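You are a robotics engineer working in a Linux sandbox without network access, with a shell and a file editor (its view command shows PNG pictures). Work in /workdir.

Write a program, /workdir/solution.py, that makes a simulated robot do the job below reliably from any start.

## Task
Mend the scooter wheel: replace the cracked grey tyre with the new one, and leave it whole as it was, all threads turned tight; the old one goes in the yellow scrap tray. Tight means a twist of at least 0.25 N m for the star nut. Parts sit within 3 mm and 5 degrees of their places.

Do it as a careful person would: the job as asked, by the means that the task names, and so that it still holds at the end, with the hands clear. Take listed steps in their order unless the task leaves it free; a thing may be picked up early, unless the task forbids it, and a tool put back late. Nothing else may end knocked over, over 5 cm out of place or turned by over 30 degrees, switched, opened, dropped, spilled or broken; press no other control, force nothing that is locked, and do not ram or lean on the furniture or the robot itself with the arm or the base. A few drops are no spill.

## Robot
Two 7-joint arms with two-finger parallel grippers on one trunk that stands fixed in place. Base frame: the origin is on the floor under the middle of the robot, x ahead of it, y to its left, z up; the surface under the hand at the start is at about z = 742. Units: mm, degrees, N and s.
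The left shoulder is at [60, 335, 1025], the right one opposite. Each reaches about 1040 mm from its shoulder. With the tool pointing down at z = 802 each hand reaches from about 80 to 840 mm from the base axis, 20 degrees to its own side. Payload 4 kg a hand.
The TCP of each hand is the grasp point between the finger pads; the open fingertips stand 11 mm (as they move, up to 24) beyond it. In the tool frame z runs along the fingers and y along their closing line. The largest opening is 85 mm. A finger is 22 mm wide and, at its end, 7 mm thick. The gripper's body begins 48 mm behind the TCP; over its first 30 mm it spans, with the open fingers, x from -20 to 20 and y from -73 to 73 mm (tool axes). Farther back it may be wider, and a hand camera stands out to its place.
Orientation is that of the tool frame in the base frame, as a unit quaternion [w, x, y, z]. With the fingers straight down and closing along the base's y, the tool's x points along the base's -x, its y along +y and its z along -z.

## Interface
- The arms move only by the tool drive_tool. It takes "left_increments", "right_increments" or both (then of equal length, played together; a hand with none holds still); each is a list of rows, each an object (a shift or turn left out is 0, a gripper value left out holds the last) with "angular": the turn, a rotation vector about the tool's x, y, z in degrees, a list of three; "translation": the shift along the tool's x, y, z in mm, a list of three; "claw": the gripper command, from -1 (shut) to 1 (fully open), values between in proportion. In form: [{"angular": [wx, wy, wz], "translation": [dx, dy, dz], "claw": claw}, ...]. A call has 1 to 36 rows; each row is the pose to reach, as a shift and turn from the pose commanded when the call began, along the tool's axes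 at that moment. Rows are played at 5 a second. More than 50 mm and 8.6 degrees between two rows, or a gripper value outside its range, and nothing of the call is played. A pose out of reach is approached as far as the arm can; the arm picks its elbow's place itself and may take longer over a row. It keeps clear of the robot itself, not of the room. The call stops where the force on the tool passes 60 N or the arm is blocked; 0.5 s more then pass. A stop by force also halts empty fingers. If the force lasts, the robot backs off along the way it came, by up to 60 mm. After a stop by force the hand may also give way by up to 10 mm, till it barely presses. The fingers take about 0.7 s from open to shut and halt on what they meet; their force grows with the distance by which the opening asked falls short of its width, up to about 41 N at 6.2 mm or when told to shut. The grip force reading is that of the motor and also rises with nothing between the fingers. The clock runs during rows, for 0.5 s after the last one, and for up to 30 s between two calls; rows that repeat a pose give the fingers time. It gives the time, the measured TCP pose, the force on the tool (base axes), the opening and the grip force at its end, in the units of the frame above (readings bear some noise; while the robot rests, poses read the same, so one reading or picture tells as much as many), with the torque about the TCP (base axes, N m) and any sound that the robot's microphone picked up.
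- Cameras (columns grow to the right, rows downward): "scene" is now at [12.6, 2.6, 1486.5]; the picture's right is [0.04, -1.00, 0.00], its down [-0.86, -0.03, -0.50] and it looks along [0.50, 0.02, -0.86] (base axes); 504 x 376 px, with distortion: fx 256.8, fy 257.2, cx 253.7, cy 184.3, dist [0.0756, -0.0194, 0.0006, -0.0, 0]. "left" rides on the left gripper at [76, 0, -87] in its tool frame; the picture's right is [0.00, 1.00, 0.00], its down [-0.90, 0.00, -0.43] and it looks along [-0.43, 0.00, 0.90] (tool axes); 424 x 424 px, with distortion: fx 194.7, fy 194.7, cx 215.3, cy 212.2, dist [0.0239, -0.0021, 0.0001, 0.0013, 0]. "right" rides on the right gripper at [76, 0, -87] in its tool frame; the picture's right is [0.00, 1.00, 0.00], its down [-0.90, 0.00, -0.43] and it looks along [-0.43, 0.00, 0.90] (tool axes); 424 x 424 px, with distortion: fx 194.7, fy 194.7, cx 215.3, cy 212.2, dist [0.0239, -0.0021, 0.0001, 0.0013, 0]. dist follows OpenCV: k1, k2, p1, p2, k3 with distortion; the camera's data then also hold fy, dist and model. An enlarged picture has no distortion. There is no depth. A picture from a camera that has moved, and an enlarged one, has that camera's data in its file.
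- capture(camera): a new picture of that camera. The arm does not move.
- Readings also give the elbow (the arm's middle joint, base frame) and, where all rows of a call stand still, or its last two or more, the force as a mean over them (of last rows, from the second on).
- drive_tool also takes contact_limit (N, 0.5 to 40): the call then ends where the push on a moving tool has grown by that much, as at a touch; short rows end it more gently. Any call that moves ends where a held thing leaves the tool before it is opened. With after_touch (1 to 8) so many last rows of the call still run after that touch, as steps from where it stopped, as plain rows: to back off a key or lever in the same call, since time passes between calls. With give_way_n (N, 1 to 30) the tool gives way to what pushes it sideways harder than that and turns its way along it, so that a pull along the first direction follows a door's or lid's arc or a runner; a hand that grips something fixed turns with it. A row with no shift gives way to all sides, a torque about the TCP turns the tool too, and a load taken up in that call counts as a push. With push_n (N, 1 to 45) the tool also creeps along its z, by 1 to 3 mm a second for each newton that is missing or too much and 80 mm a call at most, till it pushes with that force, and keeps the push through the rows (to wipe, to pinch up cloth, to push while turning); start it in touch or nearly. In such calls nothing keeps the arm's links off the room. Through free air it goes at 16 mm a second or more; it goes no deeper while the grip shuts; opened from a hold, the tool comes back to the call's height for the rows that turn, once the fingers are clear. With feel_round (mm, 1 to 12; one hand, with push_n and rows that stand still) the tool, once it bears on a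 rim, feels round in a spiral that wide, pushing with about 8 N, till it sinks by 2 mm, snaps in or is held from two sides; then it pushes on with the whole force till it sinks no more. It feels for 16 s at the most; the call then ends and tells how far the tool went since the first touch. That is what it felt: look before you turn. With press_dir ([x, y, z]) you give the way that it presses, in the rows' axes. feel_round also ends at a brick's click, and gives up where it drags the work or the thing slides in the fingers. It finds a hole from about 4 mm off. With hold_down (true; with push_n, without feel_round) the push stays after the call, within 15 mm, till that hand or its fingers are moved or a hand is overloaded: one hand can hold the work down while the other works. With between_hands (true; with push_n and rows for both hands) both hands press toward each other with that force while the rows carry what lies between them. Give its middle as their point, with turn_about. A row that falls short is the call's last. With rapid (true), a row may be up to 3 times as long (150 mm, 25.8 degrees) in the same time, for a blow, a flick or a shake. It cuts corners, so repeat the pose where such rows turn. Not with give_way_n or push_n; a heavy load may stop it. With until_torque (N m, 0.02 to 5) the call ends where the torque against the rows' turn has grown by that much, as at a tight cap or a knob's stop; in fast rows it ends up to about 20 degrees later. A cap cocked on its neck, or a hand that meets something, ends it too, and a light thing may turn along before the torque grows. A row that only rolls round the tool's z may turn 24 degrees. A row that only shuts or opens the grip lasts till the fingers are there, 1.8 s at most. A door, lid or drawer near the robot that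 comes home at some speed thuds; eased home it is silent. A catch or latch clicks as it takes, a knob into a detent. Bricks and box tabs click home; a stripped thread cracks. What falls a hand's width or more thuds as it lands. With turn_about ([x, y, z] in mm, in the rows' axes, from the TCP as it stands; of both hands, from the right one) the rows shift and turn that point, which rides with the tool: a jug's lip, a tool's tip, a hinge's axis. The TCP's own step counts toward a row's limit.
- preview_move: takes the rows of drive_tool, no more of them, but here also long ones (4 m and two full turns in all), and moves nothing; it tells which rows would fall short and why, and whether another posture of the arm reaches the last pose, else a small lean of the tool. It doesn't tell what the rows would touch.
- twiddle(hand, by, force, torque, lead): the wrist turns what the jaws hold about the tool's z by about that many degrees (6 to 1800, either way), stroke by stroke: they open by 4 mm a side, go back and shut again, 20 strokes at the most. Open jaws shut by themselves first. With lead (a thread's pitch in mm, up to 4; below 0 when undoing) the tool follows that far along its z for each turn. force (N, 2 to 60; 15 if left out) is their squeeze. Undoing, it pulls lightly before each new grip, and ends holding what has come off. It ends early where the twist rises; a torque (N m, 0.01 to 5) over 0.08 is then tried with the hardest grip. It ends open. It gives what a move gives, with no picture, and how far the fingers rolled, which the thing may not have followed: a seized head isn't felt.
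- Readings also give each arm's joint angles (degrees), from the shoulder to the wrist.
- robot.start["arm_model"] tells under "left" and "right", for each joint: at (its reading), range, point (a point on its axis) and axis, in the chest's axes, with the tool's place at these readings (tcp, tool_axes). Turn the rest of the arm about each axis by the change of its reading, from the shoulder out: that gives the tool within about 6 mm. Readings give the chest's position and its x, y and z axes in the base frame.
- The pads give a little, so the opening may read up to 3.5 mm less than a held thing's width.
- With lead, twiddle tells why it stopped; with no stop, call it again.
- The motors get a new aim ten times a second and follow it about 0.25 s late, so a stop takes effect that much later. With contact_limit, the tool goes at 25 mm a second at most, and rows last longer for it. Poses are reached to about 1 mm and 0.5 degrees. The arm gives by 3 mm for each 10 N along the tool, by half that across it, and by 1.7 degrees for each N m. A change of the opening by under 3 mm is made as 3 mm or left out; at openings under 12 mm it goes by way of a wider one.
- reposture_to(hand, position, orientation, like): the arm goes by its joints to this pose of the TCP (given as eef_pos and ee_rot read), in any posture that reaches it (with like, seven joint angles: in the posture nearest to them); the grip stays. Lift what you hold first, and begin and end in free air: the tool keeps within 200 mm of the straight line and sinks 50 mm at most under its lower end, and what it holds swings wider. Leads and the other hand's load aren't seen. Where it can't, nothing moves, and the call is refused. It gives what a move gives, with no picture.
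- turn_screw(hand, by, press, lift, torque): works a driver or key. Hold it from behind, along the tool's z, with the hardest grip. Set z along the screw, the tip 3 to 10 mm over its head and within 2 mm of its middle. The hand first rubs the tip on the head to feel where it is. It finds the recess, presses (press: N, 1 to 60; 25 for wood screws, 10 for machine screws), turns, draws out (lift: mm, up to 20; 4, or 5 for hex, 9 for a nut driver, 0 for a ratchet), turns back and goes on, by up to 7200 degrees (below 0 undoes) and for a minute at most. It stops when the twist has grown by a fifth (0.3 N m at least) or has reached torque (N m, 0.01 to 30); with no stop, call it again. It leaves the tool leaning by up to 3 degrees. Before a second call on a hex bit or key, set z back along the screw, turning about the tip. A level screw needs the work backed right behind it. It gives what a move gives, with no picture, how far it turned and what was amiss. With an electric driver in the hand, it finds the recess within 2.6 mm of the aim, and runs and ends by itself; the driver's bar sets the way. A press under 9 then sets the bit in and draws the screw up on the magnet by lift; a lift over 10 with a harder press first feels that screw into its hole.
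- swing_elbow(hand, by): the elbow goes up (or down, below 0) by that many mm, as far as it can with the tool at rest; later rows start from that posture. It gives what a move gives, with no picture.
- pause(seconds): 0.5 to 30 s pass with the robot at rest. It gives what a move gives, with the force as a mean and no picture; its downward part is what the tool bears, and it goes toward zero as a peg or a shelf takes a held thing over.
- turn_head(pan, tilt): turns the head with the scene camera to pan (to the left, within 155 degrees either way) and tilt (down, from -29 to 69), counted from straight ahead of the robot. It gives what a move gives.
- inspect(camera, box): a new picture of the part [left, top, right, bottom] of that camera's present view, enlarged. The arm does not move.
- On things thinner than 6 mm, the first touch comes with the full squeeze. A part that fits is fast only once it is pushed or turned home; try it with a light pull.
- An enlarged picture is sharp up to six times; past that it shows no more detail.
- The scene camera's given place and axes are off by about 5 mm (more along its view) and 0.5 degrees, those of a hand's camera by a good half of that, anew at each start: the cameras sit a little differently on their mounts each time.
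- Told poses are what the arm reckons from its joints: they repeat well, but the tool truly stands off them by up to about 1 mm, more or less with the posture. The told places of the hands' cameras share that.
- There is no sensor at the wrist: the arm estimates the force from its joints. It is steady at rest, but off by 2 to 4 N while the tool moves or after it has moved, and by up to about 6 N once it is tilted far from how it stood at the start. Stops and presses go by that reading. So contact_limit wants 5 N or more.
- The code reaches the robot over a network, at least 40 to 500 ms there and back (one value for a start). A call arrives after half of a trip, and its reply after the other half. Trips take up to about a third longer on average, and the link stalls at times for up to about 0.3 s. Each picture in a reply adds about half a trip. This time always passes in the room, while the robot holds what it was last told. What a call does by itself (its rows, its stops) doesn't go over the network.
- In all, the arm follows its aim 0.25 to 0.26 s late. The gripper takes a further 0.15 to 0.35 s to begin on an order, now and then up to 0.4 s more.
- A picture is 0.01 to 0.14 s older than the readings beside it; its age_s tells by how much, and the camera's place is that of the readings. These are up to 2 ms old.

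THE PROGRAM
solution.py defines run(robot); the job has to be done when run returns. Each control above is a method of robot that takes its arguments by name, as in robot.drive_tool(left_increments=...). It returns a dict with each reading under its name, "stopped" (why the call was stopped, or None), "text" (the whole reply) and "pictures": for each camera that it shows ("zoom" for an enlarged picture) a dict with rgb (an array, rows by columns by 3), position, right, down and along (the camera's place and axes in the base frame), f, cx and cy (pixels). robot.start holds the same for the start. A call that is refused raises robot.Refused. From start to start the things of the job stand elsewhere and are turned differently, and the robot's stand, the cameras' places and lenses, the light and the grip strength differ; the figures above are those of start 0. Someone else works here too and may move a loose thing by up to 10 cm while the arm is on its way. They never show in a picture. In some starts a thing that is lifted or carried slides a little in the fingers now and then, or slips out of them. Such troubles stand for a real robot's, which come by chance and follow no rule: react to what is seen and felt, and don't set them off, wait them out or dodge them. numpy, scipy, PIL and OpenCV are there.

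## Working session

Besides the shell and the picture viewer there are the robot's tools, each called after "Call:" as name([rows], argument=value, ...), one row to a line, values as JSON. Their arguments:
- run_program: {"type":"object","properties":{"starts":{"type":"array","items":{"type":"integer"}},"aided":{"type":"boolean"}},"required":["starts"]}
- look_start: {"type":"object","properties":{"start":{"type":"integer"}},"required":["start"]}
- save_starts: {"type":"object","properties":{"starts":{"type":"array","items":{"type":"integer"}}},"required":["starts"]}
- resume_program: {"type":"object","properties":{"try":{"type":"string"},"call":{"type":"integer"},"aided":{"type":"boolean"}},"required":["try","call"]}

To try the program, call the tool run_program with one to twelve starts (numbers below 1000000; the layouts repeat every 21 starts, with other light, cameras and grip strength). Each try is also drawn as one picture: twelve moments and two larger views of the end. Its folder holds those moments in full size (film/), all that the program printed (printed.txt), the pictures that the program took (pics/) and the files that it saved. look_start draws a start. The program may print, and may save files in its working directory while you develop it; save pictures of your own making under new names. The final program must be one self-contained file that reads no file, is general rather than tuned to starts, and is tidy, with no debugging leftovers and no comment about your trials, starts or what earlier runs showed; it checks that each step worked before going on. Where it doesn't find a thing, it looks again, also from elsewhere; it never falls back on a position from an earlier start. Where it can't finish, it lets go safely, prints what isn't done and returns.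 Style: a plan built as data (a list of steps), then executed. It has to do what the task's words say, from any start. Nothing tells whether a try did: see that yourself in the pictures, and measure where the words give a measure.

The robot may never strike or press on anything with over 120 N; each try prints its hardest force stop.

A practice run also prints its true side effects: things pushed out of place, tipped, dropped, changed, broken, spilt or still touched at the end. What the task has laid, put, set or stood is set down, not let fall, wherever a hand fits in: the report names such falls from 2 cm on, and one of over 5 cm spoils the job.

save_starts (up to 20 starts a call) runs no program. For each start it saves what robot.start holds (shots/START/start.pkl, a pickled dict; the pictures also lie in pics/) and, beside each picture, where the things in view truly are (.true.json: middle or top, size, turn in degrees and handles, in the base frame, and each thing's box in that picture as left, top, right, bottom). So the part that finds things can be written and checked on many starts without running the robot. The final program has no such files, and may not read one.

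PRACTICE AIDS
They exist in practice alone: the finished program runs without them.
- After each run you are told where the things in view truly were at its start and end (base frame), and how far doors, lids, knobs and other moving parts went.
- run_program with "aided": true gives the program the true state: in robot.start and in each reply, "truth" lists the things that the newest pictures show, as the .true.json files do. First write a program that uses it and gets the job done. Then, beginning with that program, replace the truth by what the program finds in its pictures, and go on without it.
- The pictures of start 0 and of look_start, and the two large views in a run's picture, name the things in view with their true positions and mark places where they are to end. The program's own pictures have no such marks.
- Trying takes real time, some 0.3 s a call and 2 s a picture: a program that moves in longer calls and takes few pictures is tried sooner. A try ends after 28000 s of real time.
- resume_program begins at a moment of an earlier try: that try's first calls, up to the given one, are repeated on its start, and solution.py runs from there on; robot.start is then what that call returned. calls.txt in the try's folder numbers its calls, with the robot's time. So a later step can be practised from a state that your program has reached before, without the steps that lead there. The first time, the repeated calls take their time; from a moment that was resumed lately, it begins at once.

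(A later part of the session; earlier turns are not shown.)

```bash
cd /workdir/dev && cat p4_robot.py p5_table.py
```

```text
# ---------------------------------------------------------------- the robot

class Link:
    """The robot with its latest readings."""

    def __init__(self, robot):
        self.robot, self.readings = robot, robot.start

    def call(self, control, **arguments):
        try:
            reply = getattr(self.robot, control)(**arguments)
        except self.robot.Refused as why:
            raise Trouble(f"{control} was refused: {why}") from why
        if "left_eef_pos" in reply:
            self.readings = reply
        return reply


ELBOW_UP = np.array([0.0, 40, 0, 80, 0, 60, 0])
ROW_TURN = 7.5


class Kinematics:
    def __init__(self, start, side):
        model = start["arm_model"][side]
        chest = Pose(start["chest position"], np.array(start["chest axes"]).T)
        self.zero = np.array(model["at"])
        self.limits = np.vstack([np.array(model["range"][:6]) + [4, -4], [-360, 360]])
        self.points = chest(model["point"])
        self.axes = np.array([chest.R @ axis / norm(axis) for axis in model["axis"]])
        self.tool = chest @ Pose(model["tcp"], turn(turn_vector(np.array(model["tool_axes"]).T)))
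        self.shoulder = self.points[0]
        self.wrist_sense = -np.sign(self.forward(ELBOW_UP)[2][6, 2])

    def forward(self, joints):
        link, points, axes = Pose(np.zeros(3)), [], []
        for point, axis, R in zip(self.points, self.axes, turn(self.axes * (joints - self.zero)[:, None])):
            points.append(link(point))
            axes.append(link.R @ axis)
            link = link @ Pose(point - R @ point, R)
        return link @ self.tool, np.array(points), np.array(axes)

    def posture(self, pose):
        """Joint angles that reach the pose with the elbow up, or None."""
        joints = ELBOW_UP.copy()
        joints[0] = bearing(pose.p - self.shoulder) * self.axes[0, 2]
        joints[6] = wrap(self.forward(joints)[0].yaw - pose.yaw) * self.wrist_sense
        moving = [0, 1, 3, 4, 5, 6]
        for _ in range(25):
            joints = np.clip(joints, *self.limits.T)
            tool, points, axes = self.forward(joints)
            error = np.r_[pose.p - tool.p, 300 * np.radians(turn_vector(pose.R @ tool.R.T))]
            if norm(error) < 0.3:
                return joints
            slope = np.vstack([np.cross(axes, tool.p - points).T, 300 * axes.T])[:, moving]
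            step = np.degrees(np.linalg.solve(slope.T @ slope + 25 * np.eye(6), slope.T @ error))
            joints[moving] += step * min(1, 20 / abs(step).max())
        return None


def claw(width):
    return float(np.clip(width / 42.5 - 1, -1, 1))


class Arm:
    def __init__(self, link, side):
        self.link, self.side = link, side
        self.model = Kinematics(link.readings, side)
        self.part = None       # what it holds
        self.hold = None       # that part's pose in the tool frame

    def reading(self, name):
        return np.array(self.link.readings[f"{self.side}_{name}"], float)

    @property
    def pose(self):
        w, x, y, z = self.reading("ee_rot")
        return Pose(self.reading("eef_pos"), Rotation.from_quat([x, y, z, w]).as_matrix())

    @property
    def width(self):
        return float(self.reading("width"))

    def holds(self, part):
        return abs(self.width - part.grip_width) < 6 and self.reading("grip_force") > 10

    def azimuth(self, point):
        return bearing(point - self.model.shoulder)

    def stretch(self, point):
        return apart(point, self.model.shoulder)

    def wrist(self, pose):
        """About the last joint's angle at a pose that points down."""
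        return wrap(self.azimuth(pose.p) - pose.yaw)

    def reaches(self, pose, spare=2.0):
        return self.model.posture(pose.shifted(spare * heading(self.azimuth(pose.p)))) is not None

    def leaned(self, pose, pivot):
        """The pose, leaning about the pivot toward the shoulder as far as reach demands."""
        axis = heading(self.azimuth(pose.p) - 90)
        for angle in np.r_[0:5:0.5, 5:21:2]:
            R = turn(angle * axis)
            trial = Pose(pivot + R @ (pose.p - pivot), R @ pose.R)
            if self.reaches(trial):
                return trial
        raise Trouble(f"the {self.side} hand cannot reach {pose.p.round()}")

    def play(self, rows, **options):
        return self.link.call("drive_tool", **{f"{self.side}_increments": rows}, **options)

    def turning(self, goal):
        """The turn to the goal the way that the wrist allows: its size, and the axes at each share."""
        start, joint = self.pose, self.reading("joint angles")[6] * self.model.wrist_sense
        roll = (self.azimuth(goal.p) - self.azimuth(start.p)
                + joint + wrap(self.wrist(start) - joint) - self.wrist(goal))
        lean = turn_vector(goal.R @ start.R.T @ turn(-roll * UP))
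        return abs(roll) + norm(lean), lambda t: turn(t * lean) @ turn(t * roll * UP) @ start.R

    def follow(self, way, **options):
        """Go through the poses; tell why the arm stopped, if it did."""
        while way:
            back, rows = self.pose.inverse(), []
            while way and len(rows) < 36 and not (rows and norm(rows[-1]["angular"]) > 160):
                pose, way = back @ way[0], way[1:]
                rows.append({"translation": pose.p.tolist(), "angular": turn_vector(pose.R).tolist()})
            reply = self.play(rows, **options)
            if reply["stopped"] or "out of reach" in reply["text"]:
                return reply["stopped"]
        return None

    def drive(self, goal, step=40.0, rest=0, **options):
        """Go straight to the goal and rest there for so many rows."""
        start, (angle, axes) = self.pose.p, self.turning(goal)
        count = int(np.ceil(max(norm(goal.p - start) / step, angle / ROW_TURN, 1)))
        shares = np.r_[1:count + 1, [count] * rest] / count
        return self.follow([Pose(start + t * (goal.p - start), axes(t)) for t in shares], **options)

    def short_of(self, goal):
        return max(norm(goal.p - self.pose.p), norm(turn_vector(goal.R @ self.pose.R.T)))

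    def move(self, goal, step=40.0, **options):
        """Go to the goal through free air."""
        for _ in range(4):
            stopped = self.drive(goal, step, rest=1, **options)
            if stopped:
                raise Trouble(stopped)
            if self.short_of(goal) < 4:
                return
        raise Trouble(f"the {self.side} hand fell short of {goal.p.round()}")

    def sink(self, goal, step=1.5, force=8.0):
        """Move slowly toward the goal until the tool bears on something; tell whether it did."""
        stopped = self.drive(goal, step, contact_limit=force)
        if stopped and "left the tool" in stopped:
            raise Trouble(stopped)
        return bool(stopped) or self.pose.p[2] > goal.p[2] + 2.5

    def swing_to(self, goal):
        """Go by the joints to the goal, into the posture with the elbow up."""
        joints = self.model.posture(goal)
        if joints is None:
            raise Trouble(f"the {self.side} hand cannot reach {goal.p.round()}")
        x, y, z, w = Rotation.from_matrix(goal.R).as_quat().tolist()
        self.link.call("reposture_to", hand=self.side, position=goal.p.tolist(),
                       orientation=[w, x, y, z], like=joints.tolist())

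    def fingers(self, width):
        for _ in range(3):
            self.play([{"claw": claw(width)}])
            if self.width > width - 4:
                return

    def twiddle(self, by, **options):
        """Turn the nut between the fingers stroke by stroke; tell why that ended early, if it did."""
        return self.link.call("twiddle", hand=self.side, by=float(by),
                              lead=float(np.sign(by) * PITCH), **options)["stopped"]


class Camera:
    def __init__(self, link, name, arm=None):
        self.link, self.name, self.arm = link, name, arm
        self.mount = np.zeros(6)     # its error: shift and turn in its own axes
        self.ground = None           # the colour that the table has in it
        self.frame = View(link.readings["pictures"][name], self.mount, None)
        if arm:
            self.on_tool = arm.pose.inverse() @ self.frame.told

    def view(self, picture):
        view = View(picture, self.mount, self.ground)
        if self.arm:
            view.tool, view.width = view.told @ self.on_tool.inverse(), self.arm.width
            view.set_mount(self.mount)
        return view

    def whole(self):
        self.frame = self.view(self.link.call("capture", camera=self.name)["pictures"][self.name])
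        return self.frame

    def learn_ground(self, view, around):
        """Note the colour that the table has in this camera, around a point on it."""
        pixels = view.project(level_grid(around, 260, 10) + around[2] * UP)
        self.ground = view.ground = np.median(sample(view.rgb, pixels)[view.shows(pixels)], axis=0)

    def close_up(self, part, pose, margin):
        """An enlarged picture of the part, with so much room around it."""
        camera = self.frame.mounted(self.mount)
        if self.arm:
            camera = self.arm.pose @ self.on_tool @ self.frame.told.inverse() @ camera
        outline = [ring(part.radius + margin, z, 24).points for z in (0, part.height)]
        size = self.frame.size
        pixels = np.clip(self.frame.project(pose(np.vstack(outline)), camera), 0, size)
        half = size * max((np.ptp(pixels, axis=0) / size).max(), 0.2) / 2
        middle = np.clip((pixels.min(0) + pixels.max(0)) / 2, half, size - half)
        box = [int(round(value)) for value in np.r_[middle - half, middle + half]]
        return self.view(self.link.call("inspect", camera=self.name, box=box)["pictures"]["zoom"])



# ---------------------------------------------------------------- the table

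USUAL_TABLE = 742.0  # only to aim the first look; the table's height is then measured
MAP_CELL = 5.0
CLEARANCE = 13.0     # kept under whatever moves over the table
HAND_BALLS = [([76, 0, -100], 30), ([0, 0, -110], 48), ([0, 0, -170], 52), ([0, 0, -230], 55),
              ([0, 0, -290], 60)]  # centre and radius, around the camera and the wrist


class Bench:
    """What is known of the table and the things on it."""

    def __init__(self):
        self.table = USUAL_TABLE
        self.poses = {}        # where each thing was seen last
        self.first_yaw = {}    # how the parts were turned on the wheel
        self.booked = {}       # spots on the table that are kept free for parts
        self.grid = None       # the cells of the two charts:
        self.room = None       # how far the bare table extends around each
        self.air = None        # how far it is to the table's edge or to an unknown thing

    @property
    def axle(self):
        return self.poses[STAND].p

    def seat(self, part):
        return level(self.axle + part.seat * UP, self.first_yaw.get(part, 0.0))

    def on_axle(self, part):
        pose = self.poses[part]
        return apart(pose.p, self.axle) < (20 if part.grip_radius else 4) and pose.tilt < 8

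    def rests(self, part, height, within=3.0):
        """Whether the part lies level at that height above the table."""
        pose = self.poses[part]
        return abs(pose.p[2] - self.table - height) < within and pose.tilt < 3.5

    def seated(self, part):
        return apart(self.poses[part].p, self.axle) < 5 and self.rests(part, part.seat, 2.0)

    def note(self, part, pose):
        """Of the turns that look alike, keep the one nearest to the last."""
        if part in self.poses:
            yaw, step = (pose.inverse() @ self.poses[part]).yaw, part.symmetry or 1
            pose = pose @ level(np.zeros(3), round(yaw / step) * step)
        self.poses[part] = pose

    def settled(self, part):
        """The part's pose, put level and at the known height where it rests on table or seat."""
        pose, height = self.poses[part], part.seat if self.on_axle(part) else 0
        return level(at_height(pose.p, self.table + height), pose.yaw) if self.rests(part, height, 1.5) else pose

    def solids(self, *without):
        return [(pose, *solid) for part, pose in self.poses.items() if part not in without
                for solid in part.body]

    def skyline(self, points, radius, without=None):
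        """The height of the highest thing within that radius of each point."""
        tops = []
        for pose, _, outer, low, high in self.solids(without):
            top = max(pose(z * UP)[2] for z in (low, high)) + outer * np.sin(np.radians(pose.tilt))
            close = apart(points, pose((low + high) / 2 * UP)) < outer + 5 + radius
            tops.append(np.where(close, top + 2, self.table))
        return np.max(tops, axis=0)

    def clearance(self, points, without):
        """How far the points are from the table, the stand and the other parts; below 0 inside."""
        gaps = [points[..., 2] - self.table]
        for pose, inner, outer, low, high in self.solids(without, TRAY):
            local = pose.inverse()(points)
            r, z = norm(local[..., :2], axis=-1), local[..., 2]
            gaps.append(np.max([inner - r, r - outer, low - z, z - high], axis=0))
        return np.min(gaps, axis=0)

    def chart(self, view):
        """Make the charts from a view of the whole table."""
        self.grid = level_grid(self.axle, 700, MAP_CELL)
        bare = bare_table(view, self.grid, self.table)
        for part, pose in self.poses.items():
            corners = 4 if part is TRAY else 24
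            outline = pose((1.1 * part.radius + 15) * heading(45 + np.arange(corners) * 360 / corners))
            view.hide(np.vstack([outline + min(part.height, 45) * UP, outline + (self.table - pose.p[2]) * UP]))
        known = sample(view.clear, view.project(self.grid + self.table * UP)) == 0
        self.room = ndimage.distance_transform_edt(bare) * MAP_CELL
        self.air = ndimage.distance_transform_edt(ndimage.binary_fill_holes(bare | known)) * MAP_CELL

    def air_at(self, points):
        if self.air is None:
            return np.full(points.shape[:-1], np.inf)
        index = np.round((points[..., :2] - self.grid[0, 0, :2]) / MAP_CELL).astype(int)
        index = np.clip(index, 0, len(self.air) - 1)
        return self.air[index[..., 1], index[..., 0]]

    def free_spot(self, part, arms, size=40):
        """Book a spot of bare table near the wheel, with room around it, that these arms reach."""
        gap = np.minimum(self.room + 15, apart(self.grid, self.axle) - STAND.radius)
        for other, pose in self.poses.items():
            if other not in (part, TRAY):
                place = self.booked.get(other, pose.p)
                gap = np.minimum(gap, apart(self.grid, place) - max(other.radius, 40))
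        gap -= max(part.radius, size)
        cost = apart(self.grid, self.axle) + 4 * np.maximum(45 - gap, 0) + 2 * np.maximum(150 - self.air, 0)
        cost[(gap + size < 55) | (self.air < 110)] = np.inf
        for arm in arms:
            stretch = arm.stretch(self.grid) - part.grip_radius
            cost += 2 * np.maximum(abs(stretch - 490) - 110, 0)
            cost[(stretch < 290) | (stretch > 680)] = np.inf
        if not np.isfinite(cost.min()):
            raise Trouble(f"no room on the table for the {part.name}")
        self.booked[part] = at_height(self.grid[np.unravel_index(cost.argmin(), cost.shape)], self.table)
        return self.booked[part]

    def route(self, arm, start, end, radius):
        """A line from start to end that keeps off unknown things and, if it can, off known ones."""
        t = np.linspace(0, 1, 100)[:, None]
        aside = heading(bearing(end - start) + 90) * 4 * t * (1 - t)

        def cost(line):
            air = self.air_at(line)
            hindrance = 1 + np.maximum(300 - arm.stretch(line), 0) + np.maximum(min(130, air[0], air[-1]) - air, 0)
            if arm.part:
                hindrance += 2 * (self.skyline(line, radius, arm.part) > self.table)
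            return hindrance.mean() * apart(line[1:], line[:-1]).sum()

        return min((start + t * (end - start) + bend * aside for bend in range(-200, 201, 20)), key=cost)

    def way(self, arm, goal):
        """Tool poses that lead to the goal clear of everything; what the hand holds is carried low."""
        centre = arm.hold.p if arm.part else 25 * UP
        outline = arm.hold(arm.part.outline()) if arm.part else centre[None]
        radius = max(arm.part.radius if arm.part else 0, 45) + 10
        line = self.route(arm, arm.pose(centre), goal(centre), radius)
        shares = np.linspace(0, 1, len(line))
        angle, axes = arm.turning(goal)
        turns = axes(shares[:, None])
        floor = self.skyline(line, radius, arm.part) - (turns[:, 2] @ (outline - centre).T).min(1)
        for ball, size in HAND_BALLS:
            offset = turns @ (ball - centre)
            floor = np.maximum(floor, self.skyline(line + offset, size + 10, arm.part) + size - offset[:, 2])
        floor += CLEARANCE
        kept = [0, -1] if arm.part else slice(None)
        floor[kept] = np.maximum(floor[kept], line[kept, 2])
        run = np.r_[0, apart(line[1:], line[:-1]).cumsum()]
        heights = (floor - 1.5 * abs(run - run[:, None])).max(1)
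        track = np.vstack([np.r_[line[0], 0], np.c_[line[:, :2], heights, shares], np.r_[line[-1], 1]])
        steps = np.diff(track, axis=0)
        rows = np.maximum(norm(steps[:, :3], axis=1) / (20 if arm.part else 38), steps[:, 3] * angle / 6.5)
        rows = np.r_[0, (rows + 1e-6).cumsum()]
        poses = []
        for row in np.linspace(0, rows[-1], int(rows[-1]) + 2)[1:]:
            *point, share = (np.interp(row, rows, column) for column in track.T)
            poses.append(arm.leaned(Pose(point - axes(share) @ centre, axes(share)), np.array(point)))
        return poses

    def hand_fits(self, arm, tool, part, width):
        """Whether the hand can be at that pose without touching anything but the part."""
        corners = np.vstack([np.linspace(a, b, 4) for block in gripper_blocks(width)
                             for a, b in combinations(block, 2)])
        balls, sizes = (np.array(column, float) for column in zip(*HAND_BALLS))
        return (tool.R[2, 2] < -0.55 and self.clearance(tool(corners), part).min() > -1.5
                and (self.clearance(tool(balls), part) > sizes).all()
                and (tool.R[2, 2] < -0.97 or self.air_at(tool(balls)).min() > 30 or tool.R[0, 2] > 0.2))
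```

```bash
cd /workdir/dev && cat p6_shop.py; cat harness.py build.py lg.sh ed.py
```

```text
# ---------------------------------------------------------------- moving about and looking

SURE = 0.55  # the agreement from which a part counts as seen


class Workshop(Bench):
    """The robot at the table: one hand is out over it at a time, while the other rests."""

    def __init__(self, robot):
        super().__init__()
        self.link = Link(robot)
        self.arms = [Arm(self.link, side) for side in ("left", "right")]
        self.eye = {arm: Camera(self.link, arm.side, arm) for arm in self.arms}
        self.head = Camera(self.link, "scene")
        self.busy = None  # the arm that is out

    def nearest_arm(self, point):
        return min(self.arms, key=lambda arm: arm.stretch(point) + 1000 * (arm.stretch(point) < 280))

    def rest_pose(self, arm):
        shoulder = arm.model.shoulder
        p = at_height(shoulder + [200, np.sign(shoulder[1]) * 240, 0], self.table + 330)
        return fingers_down(p, arm.azimuth(p))

    def withdraw(self):
        arm = self.busy
        if arm:
            p = at_height(arm.model.shoulder + 380 * heading(arm.azimuth(arm.pose.p)), self.table + 260)
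            self.travel(arm, fingers_down(p, arm.azimuth(p)))
            arm.move(self.rest_pose(arm), step=45)
            self.busy = None

    def travel(self, arm, goal):
        if self.busy is not arm:
            self.withdraw()
            self.busy = arm
        for _ in range(3):
            way = self.way(arm, goal)
            stopped = arm.follow(way + way[-1:] * 3)
            if stopped:
                raise Trouble(stopped)
            if arm.short_of(way[-1]) < 5:
                return
        raise Trouble(f"the {arm.side} hand fell short of {goal.p.round()}")

    def hover(self, arm, point, wrist):
        """Bring the hand to the point, or as near as it can go, with the wrist at that angle."""
        point = at_height(point, max(point[2], self.skyline(point, 100) + 40))
        for back in range(0, 400, 10):
            p = point - back * heading(arm.azimuth(point))
            pose = fingers_down(p, arm.azimuth(p) - wrist)
            if arm.reaches(pose, spare=20) and (self.air_at(p) > 125 or back >= 60):
                return self.travel(arm, pose)
        raise Trouble(f"{point.round()} is out of the {arm.side} hand's reach")

    def viewpoint(self, part):
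        return self.poses[part].p + (part.height + 0.5 * part.radius) * UP

    def glance(self, camera, part, margin=15.0):
        """Look closely at where the part should be; if it is there, note its pose and give the view."""
        expected = self.poses[part]
        view = camera.close_up(part, expected, margin)
        pose, share = best_fit([view], part, [expected])
        if share < 0.7:
            pose, share = max((pose, share), find(view, part, expected.p, 2 * margin), key=itemgetter(1))
        if share < SURE:
            return None
        self.note(part, pose)
        return view

    def scan(self, camera, part, near, within):
        """Search the camera's whole view for the part lying level at near's height."""
        view = camera.whole()
        camera.learn_ground(view, at_height(near, self.table))
        for place in likely_places(view, part, near, within):
            close = camera.close_up(part, level(place), 25)
            pose, share = find(close, part, place, 40, RESTING if camera is self.head else FREE)
            if share >= SURE:
                self.note(part, pose)
                return True
        return False

    def face(self, point, aside=0.0, ahead=0.0):
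        self.withdraw()
        sight = point - self.head.frame.camera.p
        tilt = np.degrees(np.arctan2(-sight[2], norm(sight[:2]) + ahead))
        self.link.call("turn_head", pan=bearing(sight) + aside, tilt=float(min(tilt, 68)))

    def scan_from_head(self, part, near):
        for aside, ahead in ((0, 0), (30, -100), (-30, -100), (0, 200)):
            self.face(near, aside, ahead)
            if self.scan(self.head, part, near, 650):
                return
        raise Trouble(f"the {part.name} is not to be found")

    def hunt(self, arm, part, near):
        """Look from three sides for a part that may have tumbled to anywhere around near."""
        camera, middle, found = self.eye[arm], part.colour[3] * UP, []

        def circle(point, look):
            views = []
            for wrist in (-110, 0, 110) if arm.wrist(arm.pose) < 0 else (110, 0, -110):
                self.hover(arm, at_height(point, self.table + 190), wrist)
                views.append(look())
            return views

        def solid(centres):
            return (self.clearance(centres, part) < 9) & (apart(centres, self.axle) > 15) | (self.air_at(centres) == 0)

        def tried(centres):
            return np.any([solid(centres)] + [apart(centres, pose(middle)) < 35 for pose, _ in found], axis=0)

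        wide = circle(near, camera.whole)
        while len(found) < 5 and not (found and found[-1][1] > 0.7):
            found.append(rummage(wide, part, at_height(near, self.table + 70), 220, tried))
        for guess, share in sorted(found, key=itemgetter(1), reverse=True)[:2]:
            if share > 0.4:
                close = circle(guess(middle), partial(camera.close_up, part, guess, 25))
                pose, _ = rummage(close, part, guess(middle), 15, solid)
                if np.median([agreement(view, part, pose) for view in close]) >= SURE:
                    self.poses[part] = pose
                    return True
        return False

    def locate(self, arm, part, wrist=0.0):
        """Find the part with the hand's camera, looking wider and from elsewhere if need be."""
        camera, near = self.eye[arm], self.poses[part].p
        self.hover(arm, self.viewpoint(part), wrist)
        if arm.width < 80:
            arm.fingers(85)
        if camera.ground is None:
            camera.learn_ground(camera.whole(), at_height(near, self.table))
        if (self.glance(camera, part) or self.scan(camera, part, at_height(near, self.table), 200)
                or apart(near, self.axle) < 80 and self.scan(camera, part, self.seat(part).p, 60)
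                or self.hunt(arm, part, near)):
            return
        self.face(at_height(0.8 * self.axle, self.table))
        for place in likely_places(self.head.whole(), part, at_height(near, self.table), 600, count=8):
            free = self.air_at(place) > 0 and self.skyline(place, 0, part) == self.table
            if free and self.hunt(self.nearest_arm(place), part, place):
                return
        raise Trouble(f"the {part.name} is not to be found")

    def views_around(self, arm, part):
        """Pictures of the part from four sides, and where each of them puts it."""
        views, places = [], []
        for wrist, rise in ((-115, 0), (0, 50), (115, 0), (0, 0)):
            self.hover(arm, self.viewpoint(part) + rise * UP, wrist)
            view = self.glance(self.eye[arm], part, 20)
            if view is None:
                raise Trouble(f"the {part.name} got out of sight while it was measured")
            views.append(view)
            places.append(self.poses[part].p)
        return views, places

    def calibrate(self, arm, part, views, places, z):
        """Find the error of the hand camera's mount from views of a part at a known height."""
        system = np.vstack([np.hstack([np.eye(3)[:, :2], -view.told.R]) for view in views])
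        x = np.linalg.lstsq(system, np.concatenate([p - z * UP for p in places]), rcond=None)[0]
        mount = self.eye[arm].mount + np.r_[x[2:], 0, 0, 0]
        for view in views:
            view.set_mount(mount)
        guess = level([x[0], x[1], z], self.poses[part].yaw)
        pose, mount = fit(views, part, guess, RESTING, (2.5, 1.5, 1, 0.8), mount)
        if norm(mount[:3]) > 25 or min(agreement(view, part, pose) for view in views) < SURE:
            raise Trouble(f"the views of the {part.name} disagree")
        self.eye[arm].mount, self.poses[part] = mount, pose

# ======== development harness (not part of the final program)
import pickle as _pk, builtins as _b, sys as _sys
_log=open('log.txt','w'); _rec=[]; _n=[0]; _truth={}; _jobs=[]; _touched={}
def _L(*a): _b.print(*a,file=_log,flush=True)
def print(*a):
    _L('#####',*a); s=' '.join(map(str,a))
    if not s.startswith('done:'): _b.print('@%d'%_n[0],s[:150])
    if _jobs:
        j=_jobs[0]
        def pp(p): return None if p is None else (p.p,p.R)
        _pk.dump(dict(n=_n[0],msg=s,table=j.table,fitter=j.fitter and j.fitter.side,busy=j.busy and j.busy.side,poses={k.name:pp(v) for k,v in j.poses.items()},first_yaw={k.name:v for k,v in j.first_yaw.items()},booked={k.name:v for k,v in j.booked.items()},
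            maps=[None if m is None else m.astype(np.float32) for m in (j.room,j.air)],cams={c.name:(c.mount,c.ground) for c in [j.head,*j.eye.values()]},held={a.side:(a.part and a.part.name,pp(a.hold)) for a in j.arms}),open('state_%04d.pkl'%_n[0],'wb'))
np.set_printoptions(suppress=True,precision=2,linewidth=200)
def _who(k=2):
    f=_sys._getframe(k); out=[]
    while f and f.f_code.co_name not in ('run','_run'):
        if not f.f_code.co_name.startswith('_') and f.f_code.co_name not in('play','drive','view','follow','carry_out','best_fit','<listcomp>','<genexpr>','<lambda>'): out.append(f.f_code.co_name)
        f=f.f_back
    return '/'.join(out[:3][::-1])
_call0=Link.call
def _call(self,control,**a):
    try: o=_call0(self,control,**a)
    except Trouble as e:
        _L('REFUSED',e); raise
    _n[0]+=1
    for t in o.get('truth') or []:
        if 'centre' in t:
            old=_truth.get(t['name'])
            if old and _touched.get(t['name'],-1)<old[1] and norm(np.array(old[0]['centre'])-t['centre'])>14: _b.print('MOVED',t['name'],old[1],_n[0],np.array(t['centre'])-old[0]['centre'])
            _truth[t['name']]=(t,_n[0])
    for j in _jobs:
        for arm in j.arms:
            if arm.part: _touched[arm.part.name]=_n[0]
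    if control=='twiddle': _touched['star nut']=_n[0]
    h=a.get('hand') or ('left' if 'left_increments' in a else 'right' if 'right_increments' in a else None)
    if h and h+'_eef_pos' in o:
        w,x,y,z=o[h+'_ee_rot']; P=Pose(o[h+'_eef_pos'],Rotation.from_quat([x,y,z,w]).as_matrix()); J=o[h+'_joint angles']
        ex=[l.split('; the commanded')[0] for l in o['text'].split('\n') if not l.startswith(('t:','left_','right_','chest','head','left joints','right joints'))]
        _L(_n[0],'t%.0f'%o['t'],_who(),h[0],o[h+'_eef_pos'],'yaw %.1f tilt %.1f'%(P.yaw,180-P.tilt),'F',o[h+'_force'],'Tz',o[h+'_torque'][2],'w',o[h+'_width'],'g',o[h+'_grip_force'],'J347 %.0f %.0f %.0f'%(J[2],J[3],J[6]),*ex)
    return o
Link.call=_call
_view0=Camera.view
def _view(self,picture):
    v=_view0(self,picture); v.n=_n[0]
    _rec.append(dict(n=_n[0],who=_who(),pic=dict(picture),cam=self.name,mount=self.mount.copy(),ground=self.ground,tool=v.tool and (v.tool.p,v.tool.R),width=v.width,truth={k:t for k,(t,n) in _truth.items() if n==_n[0]},fits=[]))
    return v
Camera.view=_view
_ag0=agreement
def agreement(view,part,pose,within=0.6):
    s=_ag0(view,part,pose,within)
    if within==0.6 and hasattr(view,'n'):
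        t,n=_truth.get(part.name,(None,0)); e=''
        if t and n==view.n: e='ERR %s true %s yaw %s tilt %s'%((pose(part.height/2*UP)-t['centre']).round(1),t['centre'],t['yaw'],t['tilt'])
        _L('   ',view.n,_who(),part.name,pose.p,'yaw %.1f tilt %.1f share %.2f'%(pose.yaw,pose.tilt,s),e)
        for r in _rec:
            if r['n']==view.n: r['fits'].append((part.name,pose.p,pose.R,s))
    return s
_init0=Job.__init__
def _init(self,robot):
    if RESUME:
        st=dict(robot.start); pics={}
        for c in ('scene','left','right'):
            o=robot.capture(camera=c); st.update(o); pics.update(o['pictures'])
        st['pictures']=pics; robot.start=st
    _init0(self,robot); _jobs.append(self)
    if RESUME:
        import base64,zlib
        s=_pk.loads(zlib.decompress(base64.b64decode(RESUME))); parts={p.name:p for p in globals().values() if isinstance(p,Part)}; arms={a.side:a for a in self.arms}
        _n[0]=s['n']+3; self.table=s['table']; self.fitter=arms.get(s['fitter']); self.busy=arms.get(s['busy'])
        self.poses={parts[k]:Pose(*v) for k,v in s['poses'].items()}; self.first_yaw={parts[k]:v for k,v in s['first_yaw'].items()}
        self.booked={parts[k]:v for k,v in s.get('booked',{}).items()}; self.room,self.air=s['maps']; self.grid=level_grid(self.axle,700,MAP_CELL)
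        for c in [self.head,*self.eye.values()]: c.mount,c.ground=s['cams'][c.name]
        for k,(p,h) in s['held'].items(): arms[k].part=parts.get(p); arms[k].hold=h and Pose(*h)
Job.__init__=_init
_run=run
def run(robot):
    import time; t0=time.process_time()
    try: _run(robot)
    finally:
        _pk.dump(_rec,open('views.pkl','wb'))
        if _jobs: _L('mounts',[c.mount for c in _jobs[0].eye.values()],'cpu',time.process_time()-t0)
RESUME=None
import glob,sys,base64,zlib
s=''.join(open(f).read() for f in sorted(glob.glob('/workdir/dev/p[0-9]_*.py')))
a=sys.argv[1:]
if a[:1]!=['final']:
    s+=open('/workdir/dev/harness.py').read()
    if a[:1]==['resume']:
        f=glob.glob('/workdir/runs/%03d_start%s/state_%04d.pkl'%(int(a[1].split('_')[0]),a[1].split('_')[1],int(a[2])))[0]
        s+='RESUME=%r\nPLAN=PLAN[%s]\n'%(base64.b64encode(zlib.compress(open(f,'rb').read())),a[3]); a=a[4:]
    for f in a: s+=open(f).read()
open('/workdir/solution.py','w').write(s); compile(s,'solution.py','exec')
#!/bin/bash
# usage: lg.sh run_start [from] [to]
r=${1%_*}; s=${1#*_}
f=$(ls -d /workdir/runs/$(printf %03d $r)_start$s)/log.txt
awk -v a=${2:-0} -v b=${3:-99999} '{n=$1+0; if($1 ~ /^[0-9]+$/) cur=n; if(cur>=a && cur<=b) print}' $f | grep -v "share 0\.[0-${S:-2}]" | sed -e 's/ true \[.*\] yaw/ y/' -e 's/the force on the tool changed by as much as was asked/TOUCH/' -e 's/ (left hand)//' -e 's/ (right hand)//' -e 's/, / /g' | cut -c1-${W:-220}

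def sub(f,*pairs):
    import glob
    f=glob.glob('/workdir/dev/'+f+'*.py')[0]
    s=open(f).read()
    for a,b in zip(pairs[::2],pairs[1::2]):
        assert s.count(a)==1,(a,s.count(a)); s=s.replace(a,b)
    open(f,'w').write(s)
def between(f,a,b,new):
    import glob
    f=glob.glob('/workdir/dev/'+f+'*.py')[0]
    s=open(f).read(); assert s.count(a)==1,(a,s.count(a))
    i=s.index(a); j=s.index(b,i+1) if b else len(s)
    open(f,'w').write(s[:i]+new+s[j:])
```

```bash
cd /workdir/dev && sed -n 1,330p p7_job.py
```

```text
# ---------------------------------------------------------------- the job

TIGHT = 0.5  # N m, with a margin over what the task asks
FEELERS = np.vstack([np.zeros((2, 3)), 1.6 * heading(np.arange(0, 360, 90))])  # tried around an aim
WOUND_BACK = -135.0  # the wrist angle from which the nut is started
PAD = 11.0           # half the width of a finger


def slant_of(hold):
    """The angle between the fingers and the bore of what they hold, about the closing line."""
    return bearing([-hold.R[2, 2], hold.R[0, 2]])


def footing(arm):
    """The held part's frame, or that of the side on which it is to lie if it is held crosswise."""
    quarters = round(slant_of(arm.hold) / 90)
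    if quarters == 0:
        return arm.hold
    R = tipped(-90 * quarters).R @ arm.hold.R
    half = arm.part.height / 2
    return Pose(arm.hold(half * UP) - R[:, 2] * (arm.part.grip_width / 2 if quarters % 2 else half), R)


def grip_on(arm, part, yaw, slant=0.0):
    """A tool pose in the part's frame: on a tyre's wall, else across the hub."""
    if part.grip_radius:
        inward = heading(yaw + 90 * np.sign(arm.model.shoulder[1]))
        return fingers_down(part.grip_height * UP - part.grip_radius * inward, yaw)
    length = finger_length(part.grip_width)
    pivot = part.grip_height - length + PAD * abs(heading(slant)).sum()
    pivot = pivot if abs(slant) <= 90 else part.height - pivot
    return fingers_down(pivot * UP, yaw) @ tipped(slant) @ Pose((PAD - length) * UP)


def usual_wrist(arm, part):
    """A tyre is held by the wall that faces the shoulder, the rest with the wrist in the middle."""
    return 90 * np.sign(arm.model.shoulder[1]) if part.grip_radius else 0.0


def serves(arm, part, place):
    """Whether the arm reaches the part at that place, in its usual grip."""
    return arm.reaches(grip_on(arm, part, arm.azimuth(place) - usual_wrist(arm, part)).shifted(place))


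def backed_off(tool):
    """The pose from which the fingers go straight in to that one."""
    return tool @ Pose(-(24 + 0.6 * (180 - tool.tilt)) * UP)


class Job(Workshop):
    """The steps of the repair."""

    def __init__(self, robot):
        super().__init__(robot)
        self.fitter = None        # the arm that works at the axle
        self.head_saw = None      # where the head camera saw the brake disc
        self.nut_started = False

    # ---- getting to know the table

    def find_wheel(self):
        for arm in self.arms:
            arm.swing_to(self.rest_pose(arm))
        for pan, tilt in ((0, 54), (30, 45), (-30, 45)):
            self.link.call("turn_head", pan=pan, tilt=tilt)
            view = self.head.whole()
            for place in likely_places(view, RIM, 600 * heading(pan) + (self.table + RIM.seat) * UP, 600):
                self.head.learn_ground(view, at_height(0.85 * place, self.table))
                place = at_height(place, self.table + DISC.seat)
                pose, share = find(self.head.close_up(DISC, level(place), 50), DISC, place, 50, RESTING)
                if share >= 0.4:
                    self.poses = {DISC: pose, STAND: level(at_height(pose.p, self.table)),
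                                  NUT: pose.shifted((DISC.height + 10) * UP)}
                    self.fitter, self.head_saw = self.nearest_arm(pose.p), pose.p
                    return
        raise Trouble("the wheel is not to be found")

    def measure_wheel(self):
        """Find the axle by sight and the height by a touch of the brake disc."""
        arm = self.fitter
        self.locate(arm, NUT)
        self.poses[DISC] = Pose(self.poses[NUT].p - DISC.height * UP, self.poses[DISC].R)
        views, places = self.views_around(arm, DISC)
        reach = DISC_PLATE + finger_length(85)
        touch = fingers_down(np.mean(places[:3], axis=0) + reach * UP, arm.pose.yaw)
        arm.move(touch.shifted(28 * UP), step=15)
        if not arm.sink(touch.shifted(-20 * UP)):
            raise Trouble("the brake disc was not felt")
        self.calibrate(arm, DISC, views, places, arm.pose.p[2] - reach)
        self.poses[STAND] = level(self.poses[DISC].p - DISC.seat * UP)
        self.table, self.first_yaw[DISC] = self.axle[2], self.poses[DISC].yaw
        for part in (NUT, RIM, OLD_TYRE, INNER_RIM):
            self.poses[part] = self.seat(part)
        camera, error = self.head.frame.told, self.poses[DISC].p - self.head_saw
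        sight = (self.head_saw - camera.p) / norm(self.head_saw - camera.p)
        self.head.mount = np.r_[(error - sight * (error @ sight)) @ camera.R, 0, 0, 0]

    def survey(self):
        for part in (TRAY, NEW_TYRE):
            self.scan_from_head(part, at_height(0.85 * self.axle, self.table))
        self.chart(self.head.frame)
        for part in (RIM, DISC):
            self.free_spot(part, [self.fitter])

    def ready_other_hand(self):
        """Calibrate the second hand's camera on the nearer of the brake disc and the new tyre."""
        arm = next(arm for arm in self.arms if arm is not self.fitter)
        part = min((DISC, NEW_TYRE), key=lambda part: arm.stretch(self.poses[part].p))
        self.locate(arm, part, -115)
        self.calibrate(arm, part, *self.views_around(arm, part), self.table + (part is DISC) * DISC.seat)

    # ---- taking

    def choose_grip(self, arm, part, wrist):
        """The plainest grip on the part, as it lies, for which the hand has room and reach."""
        pose = self.settled(part)
        slants = [0] if part.grip_radius else [0, 12, 25, 38] + [90, 128, 180] * (part is NUT)
        options = []
        for yaw, slant in product(range(0, 360, 10), {*slants, *(-slant for slant in slants)}):
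            grip = grip_on(arm, part, yaw, slant)
            tool = pose @ grip
            cost = (2 * abs(slant) - tool.tilt - 60 * tool.R[2, 0] + 0.3 * abs(arm.wrist(tool) - wrist)
                    + 0.4 * abs(wrap(yaw, 60)) * (part is NUT))
            options.append((cost, grip, tool))
        for _, grip, tool in sorted(options, key=itemgetter(0)):
            before = backed_off(tool)
            stages = [(tool, 0), (tool, 26), (before, 26), (before.shifted(35 * UP), 26)]
            if (abs(arm.wrist(tool)) < 150
                    and all(self.hand_fits(arm, stage, part, part.grip_width + play) for stage, play in stages)
                    and arm.reaches(tool) and arm.reaches(before)):
                return grip
        raise Trouble(f"the {arm.side} hand cannot get at the {part.name}")

    def straddle(self, arm, part, wrist):
        """Put the open fingers around the part, looking again at every stage of the way."""
        grip = self.choose_grip(arm, part, wrist)
        arm.fingers(part.grip_width + 26)
        self.travel(arm, backed_off(self.settled(part) @ grip))
        for _ in range(2):
            before = self.poses[part] @ grip
            if not self.glance(self.eye[arm], part) or norm(before.p - (self.poses[part] @ grip).p) > 7:
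                raise Trouble(f"the {part.name} has moved")
            tool = self.settled(part) @ grip
            if arm.sink(tool, step=4, force=10) and norm(arm.pose.p - tool.p) > 2.5:
                raise Trouble(f"the fingers met something beside the {part.name}")

    def take(self, arm, part, wrist):
        """Grip the part and raise it until it hangs free."""
        self.straddle(arm, part, wrist)
        threaded = self.on_axle(part)
        if threaded and part is RIM:
            self.first_yaw.setdefault(RIM, self.poses[RIM].yaw)
        hold = arm.pose.inverse() @ self.settled(part)
        if threaded and part is NUT:
            hold = self.unscrew(arm)
        else:
            arm.fingers(0)
        if not arm.holds(part):
            raise Trouble(f"the fingers did not close on the {part.name}")
        arm.part, arm.hold = part, hold
        rise = self.table + STAND.height + 8 - (arm.pose @ hold).p[2] if threaded else self.draw_out(arm)
        way = [arm.pose.shifted(height * UP) for height in np.arange(5, max(rise, 1) + 5, 5)]
        stopped = arm.follow([arm.leaned(pose, pose(hold.p)) for pose in way + way[-1:]], contact_limit=35)
        if stopped:
            raise Trouble(stopped)
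        self.check_hold(arm)

    def unscrew(self, arm):
        """Turn the nut until it comes off; give its pose in the fingers."""
        for _ in range(6):
            why = arm.twiddle(-1080, torque=1.5)
            if why and "come off" in why:
                return arm.pose.inverse() @ level(arm.pose.p - (NUT.grip_height + 3) * UP, arm.pose.yaw)
            if why:
                break
        raise Trouble(f"the star nut did not come off in the fingers ({why})")

    def draw_out(self, arm):
        """Draw the held part aside from under whatever is over it; tell how far to raise it then."""
        outline = (arm.pose @ arm.hold)(arm.part.outline()) + 4 * UP

        def hindrance(shift):
            way = np.vstack([np.linspace(0, shift, 6), np.linspace(shift, shift + 100 * UP, 20)])
            return norm(shift) - 20 * min(self.clearance(outline + way[:, None], arm.part).min(), -1)

        shift = min((far * heading(a) for far in range(0, 100, 20) for a in range(0, 360, 30)), key=hindrance)
        if norm(shift) > 0:
            for leg in (4 * UP, shift):
                arm.move(arm.pose.shifted(leg), step=5, contact_limit=25)
        return CLEARANCE

    def check_hold(self, arm):
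        """Make sure that the part is still in the fingers, and see how it sits there."""
        part = arm.part
        self.poses[part] = arm.pose @ arm.hold
        if not arm.holds(part):
            raise Trouble(f"the {part.name} is no longer held")
        view = self.glance(self.eye[arm], part, 10)
        if view is None:
            raise Trouble(f"the {part.name} sits askew in the fingers")
        arm.hold = view.tool.inverse() @ self.poses[part]

    # ---- putting

    def carrying(self, arm, place, wrist):
        """The tool pose that holds the part level at that place."""
        grip = footing(arm).inverse()
        return level(place, arm.azimuth(place) - wrist - grip.yaw) @ grip

    def lower(self, arm, place, wrist, step=1.5, force=8.0):
        """Lower the held part toward that place until it bears; tell how far above it stayed."""
        arm.sink(arm.leaned(self.carrying(arm, place, wrist), place), step, force)
        return (arm.pose @ footing(arm)).p[2] - place[2]

    def let_go(self, arm):
        if arm.part:
            self.poses[arm.part] = arm.pose @ arm.hold
            self.booked.pop(arm.part, None)
        arm.part = arm.hold = None
        arm.fingers(min(max(arm.width, 30) + 13, 85))
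        back = arm.pose @ Pose(-30 * UP)
        arm.move(arm.leaned(back, back.p), step=15)

    def set_down(self, arm, place, wrist):
        part = arm.part
        above = at_height(place, self.skyline(place, part.radius - 5, part) + CLEARANCE)
        self.travel(arm, self.carrying(arm, above, wrist))
        self.check_hold(arm)
        if self.lower(arm, place + 5 * UP, wrist, 4) > 4 or self.lower(arm, place - 6 * UP, wrist) > 12:
            raise Trouble(f"something is in the way of the {part.name}")
        self.let_go(arm)

    def put_aside(self, arm, arms):
        """Set the held part on the table. Held aslant, it needs room for a slanted grip from both sides."""
        part = arm.part
        if abs(slant_of(arm.hold)) < 20:
            place = self.free_spot(part, arms)
            wrist = usual_wrist(arm, part) or np.clip(arm.wrist(arm.pose), -120, 120)
            return self.set_down(arm, place, wrist)
        place = self.free_spot(part, arms, size=100)
        for wrist in (90, -90, 120, -120, 60, -60, 145, -145, 30, -30, 0):
            tool = self.carrying(arm, place, wrist)
            poses = [tool, fingers_down(tool.p, tool.yaw) @ tipped(52 * np.sign(-tool.R[2, 0]))]
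            if all(self.hand_fits(arm, pose.shifted(2 * UP), part, 70) and arm.reaches(backed_off(pose))
                   for pose in poses[:1 + (abs(slant_of(arm.hold)) > 45)]):
                return self.set_down(arm, place, wrist)
        raise Trouble(f"no room to turn the {part.name} over")

    def line_up(self, arm, place, wrist):
        """Hold the part level at that place over the axle, checked by the camera."""
        if apart((arm.pose @ arm.hold).p, place) > 10:
            self.travel(arm, self.carrying(arm, place, wrist))
        else:
            arm.move(arm.leaned(self.carrying(arm, place, wrist), place), step=10)
        for _ in range(4):
            self.check_hold(arm)
            if apart(self.poses[arm.part].p, place) < 0.7:
                break
            arm.move(arm.leaned(self.carrying(arm, place, wrist), place), step=5)

    def slide_on(self, arm):
        """Thread the held part on the axle and down to its seat, turned as it had been."""
        part, seat = arm.part, self.seat(arm.part)
        wrist = usual_wrist(arm, part) or arm.wrist(seat @ arm.hold.inverse())
        wrist = wrist if abs(wrist) < 130 else wrap(wrist, part.symmetry)
        height = INNER_RIM.seat + INNER_RIM.height if part.grip_radius else STAND.height
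        for entry in self.axle + height * UP + FEELERS:
            self.line_up(arm, entry + 7 * UP, wrist)
            if self.lower(arm, entry - 8 * UP, wrist, force=10) < 4:
                break
        else:
            raise Trouble(f"the {part.name} did not go on")
        if self.lower(arm, seat.p + 4 * UP, wrist, 3, 15) > 6 or self.lower(arm, seat.p - 5 * UP, wrist) > 12:
            raise Trouble(f"the {part.name} stuck on its way down")
        self.let_go(arm)

    def start_nut(self, arm):
        """Set the held nut on the axle's end and turn it until its thread withstands a pull."""
        for entry in self.axle + STAND.height * UP + FEELERS / 2:
            self.line_up(arm, entry + 6 * UP, WOUND_BACK)
            self.lower(arm, entry - 5 * UP, WOUND_BACK, 1)
            for _ in range(2):
                arm.play([{"angular": [0, 0, 8.0 * k]} for k in range(1, 18)], push_n=7,
                         turn_about=arm.hold.p.tolist())
            pressed = arm.pose.p[2]
            arm.play([{"translation": [0, 0, -2.0 * k]} for k in range(1, 7)])
            if arm.pose.p[2] < pressed + 2 and arm.holds(NUT):
                arm.play([{"translation": [0, 0, 7]}])
                self.nut_started = True
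                return self.let_go(arm)
        raise Trouble("the nut's thread did not catch")

    # ---- whole steps

    def hands_for(self, part, goal):
        """The arm that is to take the part, and the one that can bring it to the goal."""
        def aloft(place):
            return at_height(place, self.skyline(place, part.radius) + CLEARANCE)

        here, there = aloft(self.poses[part].p), aloft(self.poses[TRAY if goal == "tray" else STAND].p)
        able = [self.fitter]
        if part.grip_radius:
            able = [arm for arm in self.arms if serves(arm, part, there)] or [self.nearest_arm(there)]
            able.sort(key=lambda arm: arm is not self.fitter)
        for arm in able:
            if serves(arm, part, here):
                return arm, arm
        return self.nearest_arm(here), able[0]

    def arrived(self, part, goal):
        place = self.poses[part].p
        if goal == "table":
            return (self.rests(part, 0) and self.air_at(place) > 80
                    and apart(place, self.axle) > STAND.radius + part.radius + 5)
        if goal == "tray":
            return self.rests(part, TRAY_FLOOR) and apart(place, self.poses[TRAY].p) < 60
        if part is NUT:
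            return self.on_axle(NUT) and (self.nut_started or place[2] < self.table + STAND.height - 3)
        return self.seated(part)

    def shift(self, part, goal):
        """Bring the part from wherever it is to the table, the tray or the wheel, and see it there."""
        for _ in range(7):
            arm = self.hands_for(part, goal)[0]
            wrist = WOUND_BACK if part is NUT and goal == "wheel" else usual_wrist(arm, part)
            at_hand = apart(arm.pose.p, self.poses[part].p) < 30
            self.locate(arm, part, np.clip(arm.wrist(arm.pose) if at_hand else wrist, -120, 120))
            if self.arrived(part, goal):
```

```bash
cd /workdir/dev && sed -n 331,800p p7_job.py
```

```text
                self.booked.pop(part, None)
                return
            taker, bringer = self.hands_for(part, goal)
            if taker is not arm:
                continue
            self.take(arm, part, wrist)
            if goal == "table" or bringer is not arm or arm.hold.tilt < (176 if part is NUT else 172):
                self.put_aside(arm, [arm, bringer])
            elif goal == "tray":
                self.set_down(arm, at_height(self.poses[TRAY].p, self.table + TRAY_FLOOR), wrist)
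            elif part is NUT:
                self.start_nut(arm)
            else:
                self.slide_on(arm)
        raise Trouble(f"the {part.name} did not get to the {goal}")

    def scrap(self):
        self.scan_from_head(TRAY, at_height(0.85 * self.axle, self.table))
        self.shift(OLD_TYRE, "tray")

    def tighten(self):
        """Run the nut down and twist it tight; then see that it sits on the brake disc."""
        arm, why = self.fitter, None
        self.shift(NUT, "wheel")
        self.straddle(arm, NUT, 0)
        self.nut_started = False
        for _ in range(5):
            why = why or arm.twiddle(1080, torque=TIGHT)
        self.let_go(arm)
        self.poses[NUT] = self.seat(NUT)
        self.locate(arm, NUT, np.clip(arm.wrist(arm.pose), -120, 120))
        if not (why and "rose to the torque" in why and self.seated(NUT)):
            raise Trouble(f"the star nut is not tight ({why})")

    def finish(self):
        """With the hands clear, see that the cracked tyre still lies in the tray."""
        self.scan_from_head(TRAY, at_height(0.85 * self.axle, self.table))
        floor = at_height(self.poses[TRAY].p, self.table + TRAY_FLOOR)
        if not (self.scan(self.head, OLD_TYRE, floor, 60) and self.arrived(OLD_TYRE, "tray")):
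            self.shift(OLD_TYRE, "tray")
            self.withdraw()

    def recover(self):
        """After a trouble: put down what is still held, and free the fingers."""
        arm = self.busy
        if arm is None:
            return
        part = arm.part
        if part and arm.holds(part):
            with suppress(Trouble):
                place = self.free_spot(part, [arm]) + 0.5 * part.radius * UP
                self.travel(arm, self.carrying(arm, place, usual_wrist(arm, part)))
            arm.sink(arm.pose.shifted((self.table - arm.pose.p[2]) * UP), step=3)
        elif part:
            arm.part = None
            self.poses[part] = level(at_height((arm.pose @ arm.hold).p, self.table + 110))
        self.let_go(arm)


Step = namedtuple("Step", "aim action arguments")

PLAN = [
    Step("find the wheel", Job.find_wheel, ()),
    Step("measure the wheel", Job.measure_wheel, ()),
    Step("survey the table", Job.survey, ()),
    Step("ready the other hand", Job.ready_other_hand, ()),
    Step("take off the star nut", Job.shift, (NUT, "table")),
    Step("take off the brake disc", Job.shift, (DISC, "table")),
    Step("take off the outer rim half", Job.shift, (RIM, "table")),
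    Step("put the cracked tyre in the scrap tray", Job.scrap, ()),
    Step("fit the new tyre", Job.shift, (NEW_TYRE, "wheel")),
    Step("refit the outer rim half", Job.shift, (RIM, "wheel")),
    Step("refit the brake disc", Job.shift, (DISC, "wheel")),
    Step("refit the star nut and turn it tight", Job.tighten, ()),
    Step("clear the hands and look the work over", Job.finish, ()),
]
ATTEMPTS = 5


def carry_out(job, step):
    for _ in range(ATTEMPTS):
        try:
            step.action(job, *step.arguments)
            return True
        except Trouble as trouble:
            print(f"trouble ({step.aim}): {trouble}")
        for _ in range(2):
            with suppress(Trouble):
                job.recover()
                break
    return False


def run(robot):
    job = Job(robot)
    for index, step in enumerate(PLAN):
        if not carry_out(job, step):
            with suppress(Trouble):
                job.withdraw()
            print("not done:", "; ".join(step.aim for step in PLAN[index:]))
            return
        print("done:", step.aim)
```

```bash
cd /workdir/dev && python build.py && ls /workdir/runs | tail -5
```

```text
019_start12
019_start13
019_start21
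019_start8
019_start9
```

Call:
run_program(starts=[0,3], aided=true)

```text
start 0: the program ran to its end; ended at 828 s after 255 calls; force stops 0; side effects: none; picture: runs/020_start0/film.png
truly, at the start (base frame, mm): new tyre middle [521.0, 294.0, 764.0], turned -161.0 degrees; outer rim half middle [660.0, 45.0, 820.0], turned -87.0 degrees; brake disc middle [660.0, 45.0, 850.0], turned -87.0 degrees; star nut middle [660.0, 45.0, 870.0], turned -87.0 degrees; cracked grey tyre middle [660.0, 45.0, 797.0], turned -87.0 degrees; yellow scrap tray top [669.0, -305.0, 746.0], turned 93.0 degrees; yellow scrap tray middle [669.0, -305.0, 757.0], turned -87.0 degrees
truly, at the end (base frame, mm): new tyre middle [660.0, 45.0, 797.0], turned 174.0 degrees; outer rim half middle [660.0, 45.0, 820.0], turned -87.0 degrees; brake disc middle [660.0, 45.0, 850.0], turned -87.0 degrees; star nut middle [660.0, 45.0, 870.0], turned 29.0 degrees; cracked grey tyre middle [670.0, -302.0, 768.0], turned -114.0 degrees; yellow scrap tray top [669.0, -305.0, 746.0], turned 93.0 degrees
MOVED brake disc 71 72 [ 0.  1. 41.]
MOVED outer rim half 91 92 [ 1.  0. 85.]
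MOVED cracked grey tyre 117 118 [  0.   0. 105.]
MOVED new tyre 139 140 [ 0.  1. 15.]
MOVED outer rim half 164 165 [ 0.  0. 15.]
MOVED star nut 211 212 [ 0.  0. 15.]

start 3: the program ran to its end; ended at 847 s after 261 calls; force stops 0; side effects: none; picture: runs/020_start3/film.png
truly, at the start (base frame, mm): new tyre middle [552.0, 428.0, 762.0], turned -150.0 degrees; outer rim half middle [717.0, 186.0, 818.0], turned -81.0 degrees; brake disc middle [717.0, 186.0, 849.0], turned -81.0 degrees; star nut middle [717.0, 186.0, 869.0], turned -81.0 degrees; cracked grey tyre middle [717.0, 186.0, 795.0], turned -81.0 degrees; yellow scrap tray top [761.0, -162.0, 745.0], turned 99.0 degrees
truly, at the end (base frame, mm): new tyre middle [718.0, 185.0, 795.0], turned -172.0 degrees; outer rim half middle [718.0, 186.0, 818.0], turned -82.0 degrees; brake disc middle [718.0, 186.0, 849.0], turned -83.0 degrees; star nut middle [717.0, 186.0, 869.0], turned 44.0 degrees; cracked grey tyre middle [760.0, -161.0, 766.0], turned -128.0 degrees; yellow scrap tray top [761.0, -162.0, 745.0], turned 99.0 degrees
MOVED brake disc 71 72 [ 0.  0. 39.]
MOVED outer rim half 91 92 [ 0.  0. 85.]
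MOVED cracked grey tyre 116 117 [ -1.   0. 104.]
MOVED cracked grey tyre 135 136 [ 0.  0. 15.]
MOVED outer rim half 183 184 [-1.  1. 15.]
MOVED brake disc 204 205 [ 1.  1. 14.]
MOVED star nut 226 227 [ 0.  0. 15.]
```

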